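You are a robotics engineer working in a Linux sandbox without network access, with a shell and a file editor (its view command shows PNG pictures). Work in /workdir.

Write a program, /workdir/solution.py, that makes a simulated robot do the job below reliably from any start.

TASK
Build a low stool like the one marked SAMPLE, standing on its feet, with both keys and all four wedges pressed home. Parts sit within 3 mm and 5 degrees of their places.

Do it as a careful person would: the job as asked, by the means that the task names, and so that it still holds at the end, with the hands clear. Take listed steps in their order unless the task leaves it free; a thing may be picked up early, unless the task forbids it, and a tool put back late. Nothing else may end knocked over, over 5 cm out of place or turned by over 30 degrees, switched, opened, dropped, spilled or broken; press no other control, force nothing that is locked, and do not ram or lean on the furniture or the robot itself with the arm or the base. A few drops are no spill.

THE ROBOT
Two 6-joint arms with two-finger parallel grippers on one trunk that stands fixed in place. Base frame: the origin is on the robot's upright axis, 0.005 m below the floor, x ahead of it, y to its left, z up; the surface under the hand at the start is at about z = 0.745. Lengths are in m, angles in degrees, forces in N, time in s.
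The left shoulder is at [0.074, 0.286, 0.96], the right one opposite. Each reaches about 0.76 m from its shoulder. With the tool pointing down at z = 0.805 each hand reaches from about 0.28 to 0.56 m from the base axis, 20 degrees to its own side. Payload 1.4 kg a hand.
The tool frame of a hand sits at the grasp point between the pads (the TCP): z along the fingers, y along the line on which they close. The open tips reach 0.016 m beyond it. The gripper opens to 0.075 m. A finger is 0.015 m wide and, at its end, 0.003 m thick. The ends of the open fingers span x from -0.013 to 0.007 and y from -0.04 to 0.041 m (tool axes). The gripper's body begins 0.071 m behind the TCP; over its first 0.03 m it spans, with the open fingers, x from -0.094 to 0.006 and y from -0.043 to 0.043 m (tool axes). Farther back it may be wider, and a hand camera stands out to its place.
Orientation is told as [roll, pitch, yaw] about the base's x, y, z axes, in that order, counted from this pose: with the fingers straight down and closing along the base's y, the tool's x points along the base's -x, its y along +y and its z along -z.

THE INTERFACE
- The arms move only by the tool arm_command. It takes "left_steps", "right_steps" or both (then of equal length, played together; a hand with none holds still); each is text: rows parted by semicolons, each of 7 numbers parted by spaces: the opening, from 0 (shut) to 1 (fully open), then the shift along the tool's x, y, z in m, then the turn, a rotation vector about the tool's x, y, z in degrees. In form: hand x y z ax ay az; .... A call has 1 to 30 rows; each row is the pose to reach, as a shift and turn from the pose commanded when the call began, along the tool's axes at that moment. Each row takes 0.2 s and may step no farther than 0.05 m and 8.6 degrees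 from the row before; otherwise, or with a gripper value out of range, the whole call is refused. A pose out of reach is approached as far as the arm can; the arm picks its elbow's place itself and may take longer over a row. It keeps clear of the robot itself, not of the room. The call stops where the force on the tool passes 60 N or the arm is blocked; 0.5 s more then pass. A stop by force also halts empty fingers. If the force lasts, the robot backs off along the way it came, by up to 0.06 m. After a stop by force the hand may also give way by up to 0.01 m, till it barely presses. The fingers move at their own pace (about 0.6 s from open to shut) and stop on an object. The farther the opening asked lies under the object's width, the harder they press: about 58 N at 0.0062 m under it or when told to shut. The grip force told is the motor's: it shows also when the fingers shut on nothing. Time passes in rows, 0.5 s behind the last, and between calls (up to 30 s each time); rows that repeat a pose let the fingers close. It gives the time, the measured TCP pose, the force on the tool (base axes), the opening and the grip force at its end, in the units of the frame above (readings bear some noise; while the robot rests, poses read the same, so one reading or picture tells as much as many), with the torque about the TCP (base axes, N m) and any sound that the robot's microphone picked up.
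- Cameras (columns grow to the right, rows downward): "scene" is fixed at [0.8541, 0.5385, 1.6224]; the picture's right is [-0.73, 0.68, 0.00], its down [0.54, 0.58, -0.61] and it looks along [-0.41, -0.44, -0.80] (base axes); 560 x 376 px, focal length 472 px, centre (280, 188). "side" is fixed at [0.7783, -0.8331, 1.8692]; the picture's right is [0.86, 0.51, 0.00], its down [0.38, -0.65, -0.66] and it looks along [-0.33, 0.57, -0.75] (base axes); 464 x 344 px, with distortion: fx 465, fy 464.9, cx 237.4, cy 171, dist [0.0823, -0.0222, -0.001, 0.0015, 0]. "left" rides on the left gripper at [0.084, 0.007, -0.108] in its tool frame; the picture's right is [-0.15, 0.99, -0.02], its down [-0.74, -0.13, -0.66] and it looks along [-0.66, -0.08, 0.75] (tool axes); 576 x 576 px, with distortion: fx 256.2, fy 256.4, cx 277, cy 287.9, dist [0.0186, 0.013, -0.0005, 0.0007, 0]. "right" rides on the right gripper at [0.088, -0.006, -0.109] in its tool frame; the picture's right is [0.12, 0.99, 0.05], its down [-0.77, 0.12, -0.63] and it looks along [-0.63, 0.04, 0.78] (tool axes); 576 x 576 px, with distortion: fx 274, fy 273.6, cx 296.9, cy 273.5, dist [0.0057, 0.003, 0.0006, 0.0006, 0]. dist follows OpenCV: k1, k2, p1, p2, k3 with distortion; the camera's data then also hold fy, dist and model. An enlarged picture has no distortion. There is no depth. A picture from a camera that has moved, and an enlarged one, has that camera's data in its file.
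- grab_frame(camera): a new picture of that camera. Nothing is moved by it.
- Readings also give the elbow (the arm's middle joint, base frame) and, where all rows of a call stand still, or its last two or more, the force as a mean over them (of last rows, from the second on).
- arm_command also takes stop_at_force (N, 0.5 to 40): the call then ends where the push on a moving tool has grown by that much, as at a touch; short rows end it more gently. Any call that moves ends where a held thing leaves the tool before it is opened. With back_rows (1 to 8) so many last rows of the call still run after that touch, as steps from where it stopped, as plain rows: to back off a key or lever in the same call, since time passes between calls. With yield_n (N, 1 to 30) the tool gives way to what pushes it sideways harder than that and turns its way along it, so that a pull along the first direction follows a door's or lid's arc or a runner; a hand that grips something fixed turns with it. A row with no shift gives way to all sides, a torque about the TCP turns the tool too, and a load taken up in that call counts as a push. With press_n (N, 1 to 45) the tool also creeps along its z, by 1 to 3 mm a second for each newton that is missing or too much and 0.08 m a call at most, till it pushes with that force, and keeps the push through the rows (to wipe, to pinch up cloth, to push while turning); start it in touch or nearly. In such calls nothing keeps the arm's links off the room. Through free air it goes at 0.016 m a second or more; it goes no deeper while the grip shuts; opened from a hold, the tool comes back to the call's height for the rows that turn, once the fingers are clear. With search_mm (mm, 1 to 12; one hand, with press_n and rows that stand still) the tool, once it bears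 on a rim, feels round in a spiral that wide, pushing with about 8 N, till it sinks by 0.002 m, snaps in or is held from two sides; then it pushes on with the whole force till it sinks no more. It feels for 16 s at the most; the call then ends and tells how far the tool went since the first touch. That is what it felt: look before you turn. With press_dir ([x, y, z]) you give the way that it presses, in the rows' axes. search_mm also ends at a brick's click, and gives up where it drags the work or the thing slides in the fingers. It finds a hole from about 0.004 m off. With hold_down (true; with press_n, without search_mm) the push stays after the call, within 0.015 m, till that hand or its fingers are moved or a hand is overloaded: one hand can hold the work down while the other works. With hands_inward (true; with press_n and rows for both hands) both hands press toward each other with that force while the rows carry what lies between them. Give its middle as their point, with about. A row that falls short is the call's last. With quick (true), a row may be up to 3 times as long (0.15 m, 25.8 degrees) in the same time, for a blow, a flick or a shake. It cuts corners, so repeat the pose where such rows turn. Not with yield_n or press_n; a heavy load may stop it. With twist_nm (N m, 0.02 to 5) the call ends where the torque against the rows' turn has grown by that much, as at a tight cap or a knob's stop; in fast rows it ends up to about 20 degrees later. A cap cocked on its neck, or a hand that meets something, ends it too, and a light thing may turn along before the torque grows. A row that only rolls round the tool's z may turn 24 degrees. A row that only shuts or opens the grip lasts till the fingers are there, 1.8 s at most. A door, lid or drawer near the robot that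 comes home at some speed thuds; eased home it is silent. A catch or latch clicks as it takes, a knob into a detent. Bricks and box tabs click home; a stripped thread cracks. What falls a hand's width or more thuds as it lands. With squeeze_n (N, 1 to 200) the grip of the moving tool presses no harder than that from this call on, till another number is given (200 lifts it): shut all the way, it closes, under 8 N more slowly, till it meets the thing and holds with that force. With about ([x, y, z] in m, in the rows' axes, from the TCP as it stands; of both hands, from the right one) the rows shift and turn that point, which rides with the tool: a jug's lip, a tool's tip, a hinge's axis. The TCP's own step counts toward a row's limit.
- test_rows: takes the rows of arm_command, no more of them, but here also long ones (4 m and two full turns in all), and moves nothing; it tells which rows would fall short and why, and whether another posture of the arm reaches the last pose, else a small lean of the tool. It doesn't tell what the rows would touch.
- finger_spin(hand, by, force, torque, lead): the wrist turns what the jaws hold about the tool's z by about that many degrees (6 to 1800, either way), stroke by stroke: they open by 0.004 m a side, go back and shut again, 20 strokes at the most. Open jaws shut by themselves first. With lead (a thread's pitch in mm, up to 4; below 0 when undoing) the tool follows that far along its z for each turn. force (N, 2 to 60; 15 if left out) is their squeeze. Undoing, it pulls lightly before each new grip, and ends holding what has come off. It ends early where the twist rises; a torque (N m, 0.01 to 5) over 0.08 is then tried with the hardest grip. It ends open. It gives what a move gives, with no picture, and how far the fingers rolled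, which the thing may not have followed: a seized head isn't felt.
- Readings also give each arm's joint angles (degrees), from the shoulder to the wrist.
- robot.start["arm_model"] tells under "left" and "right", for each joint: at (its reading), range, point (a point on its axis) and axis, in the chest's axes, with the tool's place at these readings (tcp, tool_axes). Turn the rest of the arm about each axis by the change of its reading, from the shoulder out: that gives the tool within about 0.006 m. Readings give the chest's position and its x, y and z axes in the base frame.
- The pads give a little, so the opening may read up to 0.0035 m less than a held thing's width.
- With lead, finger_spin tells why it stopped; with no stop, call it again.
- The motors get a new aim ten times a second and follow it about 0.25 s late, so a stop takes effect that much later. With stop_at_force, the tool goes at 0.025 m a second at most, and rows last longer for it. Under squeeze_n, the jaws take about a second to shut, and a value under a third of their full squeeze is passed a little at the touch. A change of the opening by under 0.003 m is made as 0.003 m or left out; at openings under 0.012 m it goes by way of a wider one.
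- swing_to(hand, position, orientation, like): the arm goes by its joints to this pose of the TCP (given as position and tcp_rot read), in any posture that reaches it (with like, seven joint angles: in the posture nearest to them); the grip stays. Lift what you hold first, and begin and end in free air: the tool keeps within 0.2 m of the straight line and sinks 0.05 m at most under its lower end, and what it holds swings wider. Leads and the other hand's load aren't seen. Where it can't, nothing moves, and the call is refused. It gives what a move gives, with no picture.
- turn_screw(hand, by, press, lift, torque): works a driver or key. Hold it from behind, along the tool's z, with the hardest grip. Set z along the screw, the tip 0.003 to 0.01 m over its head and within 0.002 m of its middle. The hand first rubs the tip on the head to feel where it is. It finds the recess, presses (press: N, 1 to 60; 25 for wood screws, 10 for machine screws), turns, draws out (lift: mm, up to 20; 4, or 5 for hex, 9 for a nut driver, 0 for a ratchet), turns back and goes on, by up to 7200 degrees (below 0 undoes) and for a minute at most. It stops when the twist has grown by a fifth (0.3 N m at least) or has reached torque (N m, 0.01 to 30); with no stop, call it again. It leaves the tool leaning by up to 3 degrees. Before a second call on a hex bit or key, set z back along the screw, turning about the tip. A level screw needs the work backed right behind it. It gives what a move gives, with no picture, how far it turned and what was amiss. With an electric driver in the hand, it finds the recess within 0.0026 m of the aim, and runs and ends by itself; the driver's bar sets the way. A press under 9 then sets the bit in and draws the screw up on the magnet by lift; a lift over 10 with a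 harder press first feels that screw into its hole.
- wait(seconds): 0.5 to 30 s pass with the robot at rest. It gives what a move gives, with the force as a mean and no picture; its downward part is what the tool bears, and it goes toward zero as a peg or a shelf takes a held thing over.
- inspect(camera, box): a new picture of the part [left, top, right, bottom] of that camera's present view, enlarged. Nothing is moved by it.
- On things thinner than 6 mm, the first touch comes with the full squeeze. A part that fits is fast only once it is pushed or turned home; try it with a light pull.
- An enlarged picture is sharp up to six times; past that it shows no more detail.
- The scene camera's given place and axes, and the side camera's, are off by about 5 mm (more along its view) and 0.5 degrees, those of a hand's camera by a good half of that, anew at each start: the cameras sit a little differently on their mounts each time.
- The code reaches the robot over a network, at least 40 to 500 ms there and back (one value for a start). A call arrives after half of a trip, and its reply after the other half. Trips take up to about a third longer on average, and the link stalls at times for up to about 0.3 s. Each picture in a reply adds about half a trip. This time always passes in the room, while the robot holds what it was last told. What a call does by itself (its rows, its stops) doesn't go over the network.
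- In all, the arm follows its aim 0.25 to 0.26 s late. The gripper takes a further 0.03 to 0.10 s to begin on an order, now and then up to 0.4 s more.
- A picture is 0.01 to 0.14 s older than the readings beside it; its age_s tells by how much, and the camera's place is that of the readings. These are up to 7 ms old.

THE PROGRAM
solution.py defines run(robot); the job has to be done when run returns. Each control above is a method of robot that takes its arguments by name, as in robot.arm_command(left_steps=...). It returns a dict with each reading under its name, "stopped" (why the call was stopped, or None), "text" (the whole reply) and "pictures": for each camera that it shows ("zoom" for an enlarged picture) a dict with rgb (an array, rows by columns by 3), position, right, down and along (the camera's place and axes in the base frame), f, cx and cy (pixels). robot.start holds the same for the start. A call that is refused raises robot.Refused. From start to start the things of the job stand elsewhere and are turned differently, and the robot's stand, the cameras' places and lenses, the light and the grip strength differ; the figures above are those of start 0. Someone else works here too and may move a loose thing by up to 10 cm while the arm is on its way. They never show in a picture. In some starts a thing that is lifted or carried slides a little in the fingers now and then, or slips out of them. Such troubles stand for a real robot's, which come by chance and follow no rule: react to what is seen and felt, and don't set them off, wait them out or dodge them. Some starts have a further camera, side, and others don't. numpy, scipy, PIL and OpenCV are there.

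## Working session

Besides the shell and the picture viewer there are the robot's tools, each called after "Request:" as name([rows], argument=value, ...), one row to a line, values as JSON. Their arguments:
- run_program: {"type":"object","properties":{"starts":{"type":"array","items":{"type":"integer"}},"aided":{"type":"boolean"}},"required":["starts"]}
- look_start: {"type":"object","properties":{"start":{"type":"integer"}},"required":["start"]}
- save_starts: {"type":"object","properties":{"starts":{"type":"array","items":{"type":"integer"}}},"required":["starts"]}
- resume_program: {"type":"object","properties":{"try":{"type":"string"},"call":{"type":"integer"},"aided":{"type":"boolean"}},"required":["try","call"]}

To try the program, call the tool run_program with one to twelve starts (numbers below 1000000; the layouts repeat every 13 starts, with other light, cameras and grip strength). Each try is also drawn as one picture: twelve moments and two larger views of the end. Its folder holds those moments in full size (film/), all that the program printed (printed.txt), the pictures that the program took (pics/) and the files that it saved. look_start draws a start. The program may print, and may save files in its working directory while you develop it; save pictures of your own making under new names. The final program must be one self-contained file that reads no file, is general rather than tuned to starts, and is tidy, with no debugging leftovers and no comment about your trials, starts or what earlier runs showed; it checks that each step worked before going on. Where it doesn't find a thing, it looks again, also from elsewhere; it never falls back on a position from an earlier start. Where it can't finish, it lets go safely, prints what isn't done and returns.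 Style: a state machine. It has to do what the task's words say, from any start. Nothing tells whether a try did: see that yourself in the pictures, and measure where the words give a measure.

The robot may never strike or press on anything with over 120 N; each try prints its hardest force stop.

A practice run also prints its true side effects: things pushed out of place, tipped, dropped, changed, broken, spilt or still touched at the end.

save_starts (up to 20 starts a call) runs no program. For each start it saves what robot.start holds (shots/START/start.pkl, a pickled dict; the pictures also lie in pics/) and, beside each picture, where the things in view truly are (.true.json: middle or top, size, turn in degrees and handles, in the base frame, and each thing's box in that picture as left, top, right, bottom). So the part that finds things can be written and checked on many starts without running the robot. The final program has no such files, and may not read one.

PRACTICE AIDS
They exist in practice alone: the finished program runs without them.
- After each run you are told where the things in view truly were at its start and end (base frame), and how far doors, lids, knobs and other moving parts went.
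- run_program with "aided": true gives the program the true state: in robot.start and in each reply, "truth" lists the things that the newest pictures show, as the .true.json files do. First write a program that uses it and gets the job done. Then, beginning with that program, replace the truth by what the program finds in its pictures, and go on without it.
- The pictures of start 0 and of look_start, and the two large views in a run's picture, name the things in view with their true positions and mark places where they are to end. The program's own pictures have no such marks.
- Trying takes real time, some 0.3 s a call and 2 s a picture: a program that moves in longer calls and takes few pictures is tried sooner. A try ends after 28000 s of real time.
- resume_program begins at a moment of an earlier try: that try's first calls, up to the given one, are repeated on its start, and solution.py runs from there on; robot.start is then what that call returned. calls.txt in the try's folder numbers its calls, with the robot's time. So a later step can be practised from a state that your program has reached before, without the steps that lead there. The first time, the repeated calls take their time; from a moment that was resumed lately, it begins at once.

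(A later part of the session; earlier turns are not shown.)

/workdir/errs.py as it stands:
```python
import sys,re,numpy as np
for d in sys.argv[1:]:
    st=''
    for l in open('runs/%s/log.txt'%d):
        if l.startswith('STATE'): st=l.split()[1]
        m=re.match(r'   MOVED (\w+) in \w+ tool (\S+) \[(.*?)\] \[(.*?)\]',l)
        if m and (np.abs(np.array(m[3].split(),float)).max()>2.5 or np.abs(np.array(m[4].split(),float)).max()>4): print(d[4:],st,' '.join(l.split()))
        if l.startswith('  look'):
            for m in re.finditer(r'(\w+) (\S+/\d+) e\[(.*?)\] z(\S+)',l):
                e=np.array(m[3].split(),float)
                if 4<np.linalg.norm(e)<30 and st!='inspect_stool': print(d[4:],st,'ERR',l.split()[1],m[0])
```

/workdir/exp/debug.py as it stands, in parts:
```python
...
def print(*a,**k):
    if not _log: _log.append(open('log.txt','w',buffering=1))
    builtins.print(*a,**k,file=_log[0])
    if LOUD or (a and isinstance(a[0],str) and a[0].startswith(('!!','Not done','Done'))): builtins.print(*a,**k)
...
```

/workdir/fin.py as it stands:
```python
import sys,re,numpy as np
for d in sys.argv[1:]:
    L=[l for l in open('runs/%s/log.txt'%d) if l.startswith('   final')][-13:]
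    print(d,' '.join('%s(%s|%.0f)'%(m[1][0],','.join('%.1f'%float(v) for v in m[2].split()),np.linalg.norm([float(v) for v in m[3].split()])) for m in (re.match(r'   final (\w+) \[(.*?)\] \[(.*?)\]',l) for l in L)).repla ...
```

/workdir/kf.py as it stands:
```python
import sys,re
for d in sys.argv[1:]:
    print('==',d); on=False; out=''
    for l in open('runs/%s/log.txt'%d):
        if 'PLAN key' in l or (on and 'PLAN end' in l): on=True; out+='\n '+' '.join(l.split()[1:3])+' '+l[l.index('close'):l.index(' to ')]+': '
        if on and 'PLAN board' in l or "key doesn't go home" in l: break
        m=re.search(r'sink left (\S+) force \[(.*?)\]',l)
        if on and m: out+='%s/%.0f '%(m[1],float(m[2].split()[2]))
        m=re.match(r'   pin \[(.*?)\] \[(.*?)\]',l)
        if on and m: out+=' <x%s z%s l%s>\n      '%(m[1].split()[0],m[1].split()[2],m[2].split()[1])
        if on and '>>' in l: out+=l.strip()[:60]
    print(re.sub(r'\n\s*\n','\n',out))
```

```bash
cd /workdir; R=$(cd runs; ls -d 043_*); python3 fin.py $R; python3 errs.py $R | cut -c1-170; for r in $R; do echo $r stirred $(grep -c stirred runs/$r/log.txt) $(grep -h '   seen\|PLAN key\|PLAN wedge\|PLAN end' runs/$r/log.txt | sed -E 's/ PLAN (.).*/\1/; s/   seen \[ *([^ ]+) +([^ ]+) +([^] ]+) *\].*/\3/' | tr '\n' ' '); done
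```

```text
043_start13 f(-.5,0,-.1|0) f(-.3,-.4,.1|1) e(.4,-.2,.1|0) s(0,0,-.5|0) e(-.2,-.2,0|1) k(-.9,.1,-1.0|1) k(.5,-.2,-.1|1) b(0,-.3,0|0) b(.2,-.1,0|0) w(0,-.2,.3|1) w(.2,-.1,.2|0) w(-.3,-.1,.2|1) w(.3,-.1,.2|0)
043_start14 f(0,.2,0|0) f(.2,0,.1|0) e(0,.4,.1|0) s(0,0,-.4|0) e(-.2,-.3,0|0) k(0,.1,-1.4|1) k(.6,.3,-1.5|1) b(.3,0,0|0) b(0,.1,0|0) w(.2,.4,.3|1) w(.3,.4,.3|0) w(.1,-.3,.2|1) w(0,-.4,.2|0)
043_start15 
043_start16 f(-.3,-.1,0|0) f(.2,-.1,.2|0) e(.2,.3,0|0) s(0,0,-.4|0) e(-.1,-.2,.1|0) k(-.3,.3,-.6|1) k(.8,.1,-.6|1) b(.2,.3,0|0) b(.2,-.1,0|0) w(0,.3,.2|1) w(-.1,.4,.2|0) w(-.1,-.2,.3|0) w(0,-.1,.3|0)
043_start17 f(-.9,-.1,0|0) f(-.3,-.1,.1|0) e(-.2,-.1,.1|0) s(0,0,-.3|0) e(-.1,-.3,.1|0) k(-.9,-.7,-1.9|2) k(1.2,-.2,-.5|2) b(0,-.3,.1|0) b(0,-.3,.1|0) w(.1,-.2,.2|0) w(.3,-.2,.2|0) w(0,-.3,.2|0) w(0,-.3,.3|0)
043_start18 f(-.3,0,.2|0) f(0,.2,.1|0) e(.2,-.4,.2|0) s(0,0,-.4|0) e(0,0,.1|1) k(-.6,0,-2.2|1) k(.4,.2,-2.0|0) b(0,0,.1|0) b(.4,.1,.1|0) w(.1,-.4,.4|0) w(.2,-.3,.4|0) w(-.2,0,.4|1) w(.7,-.1,.3|1)
043_start19 f(0,.3,.1|0) f(.2,.3,.1|0) e(.3,0,.1|0) s(0,0,-.4|0) e(.2,.2,.1|0) k(-.1,.2,-1.0|0) k(.6,-.2,-.1|0) b(.1,.2,0|0) b(.4,.1,0|0) w(0,.1,.2|0) w(.1,.1,.2|0) w(0,.2,.3|0) w(.5,.3,.2|0)
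043_start20 f(-.4,-.8,-.1|0) f(.2,-.4,.1|0) e(.3,-.3,0|0) s(0,0,-.4|0) e(-.1,0,.2|0) k(-.6,-.4,.5|2) k(.6,0,-2.4|1) b(.1,0,.1|0) b(-.3,.3,.1|0) w(0,-.1,.2|0) w(0,0,.2|0) w(-.1,0,.3|0) w(0,.1,.3|1)
043_start21 f(-.4,.1,.1|1) f(0,.6,.1|0) e(0,-.3,.2|0) s(0,0,-.3|0) e(.1,.3,.2|0) k(-.2,-.3,-.8|1) k(.4,-.2,-.3|1) b(-.2,.2,.1|0) b(0,-.1,.1|0) w(0,-.1,.4|0) w(.2,-.1,.3|0) w(0,.2,.3|0) w(0,.5,.3|0)
043_start23 f(-.4,.1,.1|0) f(0,-.7,.2|1) e(.1,.4,.1|0) s(0,0,-.3|0) e(-.4,-.4,.1|0) k(-.1,.3,-3.1|1) k(1.4,.6,-.3|2) b(-.1,.3,.1|0) b(-.2,.2,0|0) w(.1,.4,.2|1) w(.1,.4,.2|0) w(-.1,-.4,.3|0) w(-.1,-.3,.2|0)
043_start24 f(-.1,-.1,.1|0) f(-.1,.2,.2|0) e(.5,-.2,0|0) s(0,0,-.4|0) e(0,.4,.1|0) k(-.9,-.3,-.9|1) k(1.2,.4,0|1) b(.1,.3,0|0) b(0,.2,.1|0) w(.1,-.2,.2|0) w(.3,-.1,.2|0) w(0,.5,.3|0) w(-.1,.4,.3|0)
043_start25 f(-.7,-.3,.1|0) f(-.1,.2,.2|0) e(-.2,-.1,.2|0) s(0,0,-.4|0) e(0,.1,.1|0) k(-.6,-.2,-1.8|1) k(.2,.3,-.3|1) b(.1,0,.1|0) b(.1,.3,.1|0) w(.2,-.1,.5|1) w(0,0,.4|1) w(-.1,.2,.4|1) w(.1,.2,.4|0)
start13 clear_site MOVED board in right tool 0.08->1.00/120 [ -7. 0.1 -11.5] [ 0.2 -3. -0.4] shoved
start14 clear_site ERR 20 foot 1.00/90 e[-2.6 -1.5  3. ] z41.0
start14 set_end ERR 34 end 0.89/105 e[-1.6 -2.6  2.6] z41.0
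start14 set_end ERR 36 end 0.94/99 e[-1.8 -2.   3.3] z8.0
start14 fetch_part ERR 91 key 1.00/23 e[-1.  -1.2  3.9] z4.0
start14 fetch_part ERR 92 key 0.88/20 e[-0.9 -1.   4.2] z4.0
start14 start_pin ERR 96 key 0.93/61 e[-1.  -1.3  3.7] z89.0
start14 start_pin ERR 97 key 0.65/40 e[-1.2 -1.7  3.7] z82.0
start14 start_pin ERR 98 key 0.99/91 e[-1.4 -1.5  3.5] z79.0
start14 drive_key ERR 100 key 1.00/20 e[-1.4 -1.5  3.5] z79.0
start14 drive_key ERR 101 key 1.00/45 e[-0.9 -0.2  3.9] z58.0
start14 drive_key ERR 102 key 1.00/53 e[-1.1 -0.8  3.8] z55.0
start14 lay_board ERR 108 board 0.96/188 e[-1.7 -1.7  3.6] z159.0
start14 fetch_part ERR 115 board 0.99/202 e[-1.8 -0.9  3.5] z38.0
start14 lay_board ERR 119 board 0.91/158 e[-1.5 -0.9  3.7] z141.0
start14 fetch_part ERR 133 wedge 0.97/104 e[-0.5 -1.6  3.7] z53.0
start16 clear_site MOVED stretcher in right tool 0.72->0.98/144 [-1.7 -0.2 -3.5] [-0.1 2.3 -0.2] shoved
start17 set_end MOVED end in right tool 0.39->0.86/571 [-0.1 -1.6 -2.8] [-3.7 -0.4 -0.1] shoved
start17 start_pin ERR 112 key 0.89/64 e[2.3 2.9 1.8] z65.0
start17 fetch_part ERR 168 wedge 1.00/18 e[2.8 2.4 1.8] z8.0
start17 fetch_part ERR 169 wedge 0.88/25 e[2.8 2.4 1.8] z8.0
start20 fetch_part ERR 64 end 0.87/77 e[-2.9 -1.5  3.5] z39.0
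start20 start_pin ERR 84 key 0.65/125 e[-2.2 -0.5  7.8] z90.0
start20 drive_key ERR 86 key 0.80/24 e[-3.7 -2.2  5.1] z90.0
start20 start_pin ERR 302 wedge 0.78/12 e[ 0.6 -0.3  4.5] z139.0
start23 clear_site ERR 24 foot 0.97/139 e[ 2.7 -3.8  0.1] z0.0
start24 fetch_part ERR 96 key 0.41/15 e[ 6.3 -4.8  0.9] z4.0
start24 fetch_part ERR 97 key 0.43/15 e[ 6.2 -4.8  0.9] z4.0
043_start13 stirred 1 e e e k -3. k k 2.1 -6.3 k w -12.8 w -7.2 w -10.5 w -8.3
043_start14 stirred 2 e e e k -5. k e e k -4.3 k w -7.6 w -5.3 w -10.3 w 3.1 -10.7
043_start15 stirred 0 e e e
043_start16 stirred 1 e e e k -9.4 k k -6.2 k e k w -11.3 w w w -8.6 w w w -9.8 w w w -10.9 w w
043_start17 stirred 4 e e e k -2.3 k e k e e k -2.7 k w -8.7 w -10.9 w w w -12.2 w -8.7
043_start18 stirred 2 e e e k 1.3 -6.1 k k -4.6 k w -7.6 w 0.4 1.3 -12. w -9.3 w -10.3
043_start19 stirred 2 e e e k 0.4 -10.3 k k 0.8 -8.5 k w -8.6 w -10. w -9.2 w -11.2
043_start20 stirred 19 e e e k -1. -3. k e k e k e k e k e k e k e k k k k 1.4 -1.9 k e k w -11.1 w -10.4 w -9.6 w 2.2 -9.8
043_start21 stirred 2 e e e k -12.4 k k -8.3 k w -11.2 w -11.9 w -8.1 w -5.1
043_start23 stirred 2 e e e k -4.4 k e e k -3.5 k w -9.2 w -11.2 w -12.1 w 4.5 -9.6
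043_start24 stirred 4 e e e k 0.3 -1.9 k e e k -2.6 k e k w -12.4 w w w -9.2 w w w -9.5 w w w -8.1 w w
043_start25 stirred 4 e e e k 1. 0.9 -4.1 k e e k -4.4 k w -9.9 w -10.9 w -10.1 w -12.
```

```bash
cd /workdir && R=$(cd runs; ls -d 043_*); python3 kf.py $R | python3 -c "
import sys,re
t=sys.stdin.read(); t=re.sub(r'\n      ',' ',t); t=re.sub(r'<x\S+ z(\S+) l\S+>',r'<\1>',t); t=re.sub(r' +',' ',t)
print('\n'.join(l[:420] for l in t.split('\n') if l.strip() and not l.startswith((' wedge',' board'))))"
```

```text
== 043_start13
 key right close y tilt 16: 12.6/10 10.2/15 5.7/16 2.8/17 1.2/16 1.1/16 0.6/16 0.4/17 <18.5>
 key left close x tilt 8: 15.8/6 14.9/16 6.3/17 -0.3/17 <2.6> -3.1/19 <0.7> -3.3/17 <-0.5>
 key right close y tilt 0: 7.0/10 1.9/12 -0.2/12 <20.1>
 key right close x tilt 16: 17.1/3 16.3/12 11.8/16 5.8/17 2.6/16 2.6/16 1.8/17 1.2/18 -1.4/19 <0.3> 
== 043_start14
 key right close y tilt 16: 9.4/9 4.8/11 -2.6/11 <14.4>
 key right close x tilt 16: 11.4/2 11.4/10 6.3/12 -0.4/14 <2.4> -3.0/11 <1.1> -2.1/10 <1.> -3.0/13 <-1.>
 end left close x tilt 16: 
 end right close x tilt 8: 
 key right close y tilt 0: 1.5/1 2.1/5 1.4/8 -0.4/9 <24.>
 key right close y tilt 0: 21.5/3 19.6/9 14.4/11 7.0/10 2.3/12 -0.2/11 <2.3> -2.6/13 <-0.8> 
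== 043_start15
== 043_start16
 key right close y tilt 24: 1.3/-4 1.2/-4 1.3/-0 0.4/1 <22.1>
 key left close x tilt 8: 17.3/2 12.2/4 5.6/3 1.8/4 -1.5/3 <0.2>
 key right close y tilt 8: <25.8>
 key right close x tilt 8: 22.8/2 19.7/5 15.5/5 11.4/5 7.1/6 3.8/4 3.9/5 3.1/6 2.7/6 2.6/5 2.5/4 2.6/3 2.5/3 2.6/2 2.8/3 3.0/6 1.4/7 0.9/7 -0.5/7 <3.2> 1.1/16 <3.1> 2.7/16 <3.1> 4.2/19 <2.9>
 end right close x tilt 8: <3.>
 key right close x tilt 8: 1.9/1 0.5/1 0.2/0 <3.> 2.1/5 <2.4> 1.8/5 <0.5> 1.9/4 <-0.1> 
== 043_start17
 key left close y tilt 52: 7.7/6 5.6/15 4.2/23 <26.>
 key left close x tilt 8: 22.8/2 23.2/10 23.9/20 21.2/25 17.7/28 17.0/35 17.5/43 <23.>
 end left close x tilt 8: <23.>
 key left close x tilt 8: 20.5/2 20.6/12 20.5/24 16.4/28 8.0/27 1.2/28 -0.7/29 <5.5> -1.0/28 <2.8> -0.5/30 <1.5> -0.1/32 <0.9> -1.3/30 <-1.6>
 end left close x tilt 8: 
 end right close x tilt 24: 
 key right close y tilt -15: 18.0/6 16.9/13 10.5/16 2.1/14 0.5/13 -1.9/15 <10.7>
 key right close x tilt 24: 7.0/1 6.6/6 6.2/9 5.6/15 4.1/19 3.3/20 3.2/23 -3.6/20 <-0.2> 
== 043_start18
 key right close y tilt 8: >> [256] right hand out of reach, approached as far as the a6.7/8 2.3/9 1.5/8 -0.3/8 <16.4>
 key right close y tilt 8: 13.1/1 11.4/8 5.4/8 2.9/10 0.3/10 <3.3> -1.8/10 <0.5> -1.4/8 <0.5> -2.6/10 <-1.5>
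 key right close y tilt 0: 1.2/3 1.1/5 1.2/6 0.9/5 0.9/6 1.1/10 1.7/17 1.7/22 <26.1>
 key right close x tilt 8: 23.1/2 22.3/9 19.0/11 15.0/11 8.9/11 3.0/11 1.6/11 0.6/8 0.8/6 0.7/5 0.9/5 1.1/3 1.1/4 1.1/4 1.0/2 1.0/0 1.0/0 1.1/-2 1.1/-1 1.1/-1 <3.8> 2.4/8 <3.8> 4.0/10 <3.2> 4.0/11 <1.6> 4.4/11 <1.> 4.1/11 <0.4> 3.2/12 <-1.7> 
== 043_start19
 key right close y tilt 16: 1.9/1 1.9/2 0.8/2 -0.5/2 <19.4>
 key right close y tilt 8: 14.4/2 11.8/3 6.6/2 3.4/3 1.1/1 0.9/0 1.5/3 -2.3/2 <-0.4>
 key right close y tilt 0: 0.7/2 0.1/3 <22.8>
 key right close y tilt 0: 20.3/3 16.0/4 11.5/4 6.6/4 2.4/4 0.9/4 -1.1/4 <0.3> 
== 043_start20
 key right close y tilt 24: 5.7/4 4.3/9 4.1/16 2.7/18 3.0/22 <38.6>
 key left close x tilt 16: 31.0/1 28.6/7 28.0/13 27.0/22 24.1/27 18.8/31 12.8/33 7.8/36 3.0/38 <11.>
 end left close x tilt 16: <10.8>
 key left close x tilt 24: 8.0/3 8.0/13 7.5/22 3.2/26 1.2/27 1.0/32 0.1/35 <10.9>
 end left close x tilt 16: <10.9>
 key left close x tilt 24: 8.2/6 7.5/10 7.7/19 6.0/26 1.0/29 0.7/34 -0.1/38 <10.>
 end left close x tilt 16: <10.>
 key left close x tilt 24: 7.1/2 7.2/10 6.8/17 6.5/24 1.4/26 0.2/31 <9.9> 2.9/37 <9.8> 6.5/41 <8.9> 8.9/47 <6.9>
 end left close x tilt 16: <6.9>
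 key left close x tilt 24: 4.5/2 3.7/5 3.8/8 3.7/10 3.5/15 3.9/22 1.7/26 -1.2/27 <6.9> -0.6/31 <6.8> 2.5/36 <6.8> 5.0/41 <6.1> 7.0/40 <5.6> 9.0/44 <4.7> 10.0/46 <3.7>
 end right close x tilt 24: <3.6>
 key left close x tilt 24: 2.6/0 1.6/1 1.0/2 0.9/3 0.8/4 0.5/4 0.8/6 0.7/7 1.0/11 0.8/13 -0.3/10 <3.7> 2.0/20 <3.6> 3.5/23 <3.7> 5.5/24 <3.6> 5.8/26 <3.6> 5.4/27 <3.6> 6.7/27 <3.6> 7.1/27 <3.5> 8.4/32 <3.5> 9.9/33 <3.4> 11.2/35 <3.3> 12.7/35 <3.2> 13.6/39 <2.8> 14.7/38 <2.4>
 end right close x tilt 24: <2.5>
 key left close x tilt 16: 2.9/1 2.8/0 2.0/1 2.0/1 0.9/1 1.1/1 1.1/-1 1.0/0 0.7/-0 0.7/-1 1.1/-1 0.9/1 0.8/2 0.4/1 <2.6> 2.2/2 <2.5> 3.1/6 <2.4> 4.2/12 <2.4> 5.4/11 <2.5> 6.8/13 <2.5> 7.9/17 <2.4> 8.8/15 <2.5> 10.3/19 <2.5> 11.3/21 <2.4> 12.4/23 <2.5> 14.0/23 <2.5> 14.5/25 <2.3> 15.5/25 <2.3> 15.9/27 <2.3> 16.7/28 <2.3>
 end right close x tilt 24: <2.2>
 key left close x tilt 16: 1.4/2 0.8/3 0.8/-1 0.8/-0 2.9/-1 2.5/-1 2.9/0 2.3/1 1.5/0 1.6/1 0.8/1 2.6/-1 1.4/-1 1.3/0 0.9/2 1.5/-0 0.9/2 0.8/6 0.0/6 <2.4> 1.6/7 <2.3> 2.7/10 <2.2> 3.7/11 <2.2> 4.6/12 <2.2> 6.0/15 <2.3> 6.9/20 <2.2> 7.9/20 <2.3> 9.3/22 <2.2> 10.4/24 <2.2> 11.2/25 <2.2> 11.2/26 <2.2> 12.5/27 <2.2> 12.8/27 <2.> 12.4/27 <2.1> 13.1/27 <2.1> 12.8/28 <2.> 14.1/28 <2.>
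 key right close x tilt 24: 2.4/1 1.3/6 0.6/10 -0.3/13 <1.9> -0.0/19 <1.9> 1.3/17 <1.9> 2.3/21 <2.> 3.1/21 <1.9> 4.2/22 <1.9> 4.7/23 <1.9> 5.0/24 <1.8> 6.0/26 <1.8> 5.9/26 <1.8> 6.4/26 <1.7> 5.5/26 <1.7> 5.7/27 <1.7> 6.5/27 <1.7> 7.2/28 <1.6> 8.0/29 <1.6> 8.9/30 <1.6> 9.0/30 <1.6> 10.1/33 <1.6> 11.5/33 <1.6>
 key left close x tilt 24: 1.6/1 0.3/3 <1.6> 0.3/6 <1.6> 1.0/11 <1.7> 1.7/12 <1.6> 2.6/11 <1.6> 3.5/16 <1.6> 4.5/16 <1.6> 5.0/13 <1.6> 5.6/16 <1.6> 6.7/19 <1.6> 7.7/21 <1.6> 8.5/20 <1.5> 9.2/22 <1.6> 10.1/22 <1.5> 11.0/25 <1.5> 11.8/24 <1.4> 12.7/25 <1.3> 12.6/26 <1.4> 13.8/26 <1.3> 14.2/26 <1.2> 14.9/25 <1.2> 15.6/25 <1.1>
 key right close y tilt 24: 10.7/10 9.5/15 7.5/22 1.2/22 0.6/22 0.5/24 <22.2>
 key right close y tilt 0: 19.7/2 19.8/11 19.6/18 17.5/23 12.1/22 10.3/24 8.2/24 5.6/25 4.6/25 2.7/25 2.5/23 2.9/20 3.5/19 3.5/20 3.4/18 3.7/20 3.0/15 2.8/12 3.7/12 4.3/15 <7.1> 4.9/22 <7.> 7.4/25 <6.8> 6.9/28 <6.6>
 end right close x tilt 16: <6.6>
 key right close y tilt 0: 3.2/2 3.7/8 3.6/15 3.1/21 1.8/25 0.9/24 -0.3/26 <6.3> -0.3/27 <5.> -0.7/26 <0.9> -1.4/27 <-2.2> 
== 043_start21
 key right close y tilt 32: <19.>
 key left close x tilt 16: 15.8/5 9.5/4 3.7/5 0.4/6 <2.7> -1.7/5 <1.2> -2.0/6 <-0.5>
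 key right close y tilt 0: <23.1>
 key right close x tilt 8: 20.6/1 18.0/4 13.0/4 9.4/5 4.2/4 3.1/3 1.7/4 1.0/3 0.9/4 0.6/3 0.5/2 <3.4> 0.9/4 <2.2> 1.9/4 <1.5> 2.7/5 <0.1> 
== 043_start23
 key right close y tilt 32: 4.4/-3 5.0/-3 4.3/3 3.0/8 0.7/5 1.1/6 1.3/8 -0.2/9 <23.5>
 key left close x tilt 16: 21.1/4 19.8/13 18.7/21 15.2/26 11.5/32 -4.3/20 <-2.6>
 end left close x tilt 8: 
 end right close x tilt 8: 
 key right close y tilt 8: 7.7/10 5.6/14 1.8/13 1.4/11 0.7/7 1.2/6 0.9/5 0.8/0 1.6/2 1.4/-0 1.4/2 1.5/2 1.5/2 2.2/6 1.7/7 2.0/9 1.9/9 1.2/6 0.8/3 1.1/4 <22.1>
 key right close y tilt 0: 20.0/6 19.6/14 15.2/15 10.5/18 6.0/19 -0.2/18 <1.7> -1.9/20 <1.1> -2.5/20 <0.> 
== 043_start24
 key right close y tilt 8: 8.3/10 6.8/15 5.1/21 <28.4>
 key right close y tilt 16: 26.1/7 25.1/14 23.7/24 15.4/27 8.7/30 0.2/31 <9.> -3.0/33 <5.> -4.0/32 <1.1> -3.4/33 <0.7> -3.4/32 <0.5> -3.4/32 <-0.4>
 end left close x tilt 24: 
 end right close x tilt 8: 
 key right close y tilt 0: 3.8/7 4.4/16 3.6/23 <28.5>
 key right close x tilt 8: 26.6/2 26.7/13 26.2/22 23.5/26 18.8/28 17.3/37 17.2/48 <20.9>
 end right close x tilt 8: <20.9>
 key right close y tilt 8: 19.1/8 19.6/20 15.1/26 9.0/29 3.0/32 -0.9/34 <3.5> -2.2/33 <1.8> -1.3/31 <1.6> -1.2/34 <0.6> -0.9/33 <0.2> 
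== 043_start25
 key right close y tilt 32: 6.3/3 3.6/8 0.5/7 <23.7>
 key left close x tilt 16: 20.8/4 18.5/9 16.7/15 5.7/9 -0.2/9 <2.4> -1.5/11 <2.1> -0.5/11 <2.> -0.8/8 <0.5> -2.1/12 <-1.3>
 end left close x tilt 16: 
 end right close x tilt 8: 
 key right close y tilt 0: 2.1/4 1.2/4 0.5/2 <28.1>
 key right close x tilt 8: 25.6/2 25.0/7 22.7/11 18.1/12 14.2/13 9.6/12 3.8/13 1.5/14 -0.5/13 <2.4> -1.7/13 <0.2> 
```

```bash
cd /workdir && ls && wc -l src/*
```

```text
D.json
__pycache__
a.pkl
a.txt
all_scene.png
b.pkl
b.txt
c.pkl
e1.py
e2.py
e3.py
e4.py
e5.py
e6.py
e7.py
ed.py
errs.py
exp
fin.py
final.py
fitdims.py
k0.py
kf.py
lint.py
looks.py
m.png
m2.png
mk.sh
mkd.sh
mkfinal.sh
mkx.sh
mont.py
o1.txt
o2.txt
off.py
p1.py
p2.py
p3.py
pics
replay.py
runs
shots
solution.py
src
src_v1
src_v2
src_v3
src_v4
start0
t1.py
t10.py
t11.py
t12.py
t13.py
t14.py
t15.py
t16.py
t17.py
t18.py
t2.py
t20.py
t21.py
t22.py
t23.py
t24.py
t25.py
t26.py
t27.py
t28.py
t3.py
t30.py
t31.py
t4.py
t40.py
t41.py
t42.py
t43.py
t44.py
t5.py
t6.py
t7.py
t8.py
t9.py
tr.py
    93 src/a_base.py
   122 src/b_shape.py
   102 src/c_parts.py
   448 src/d_vision.py
   256 src/e_arm.py
   304 src/f_rig.py
   255 src/g_find.py
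   468 src/h_plan.py
   247 src/i_skill.py
   713 src/j_job.py
  3008 total
```

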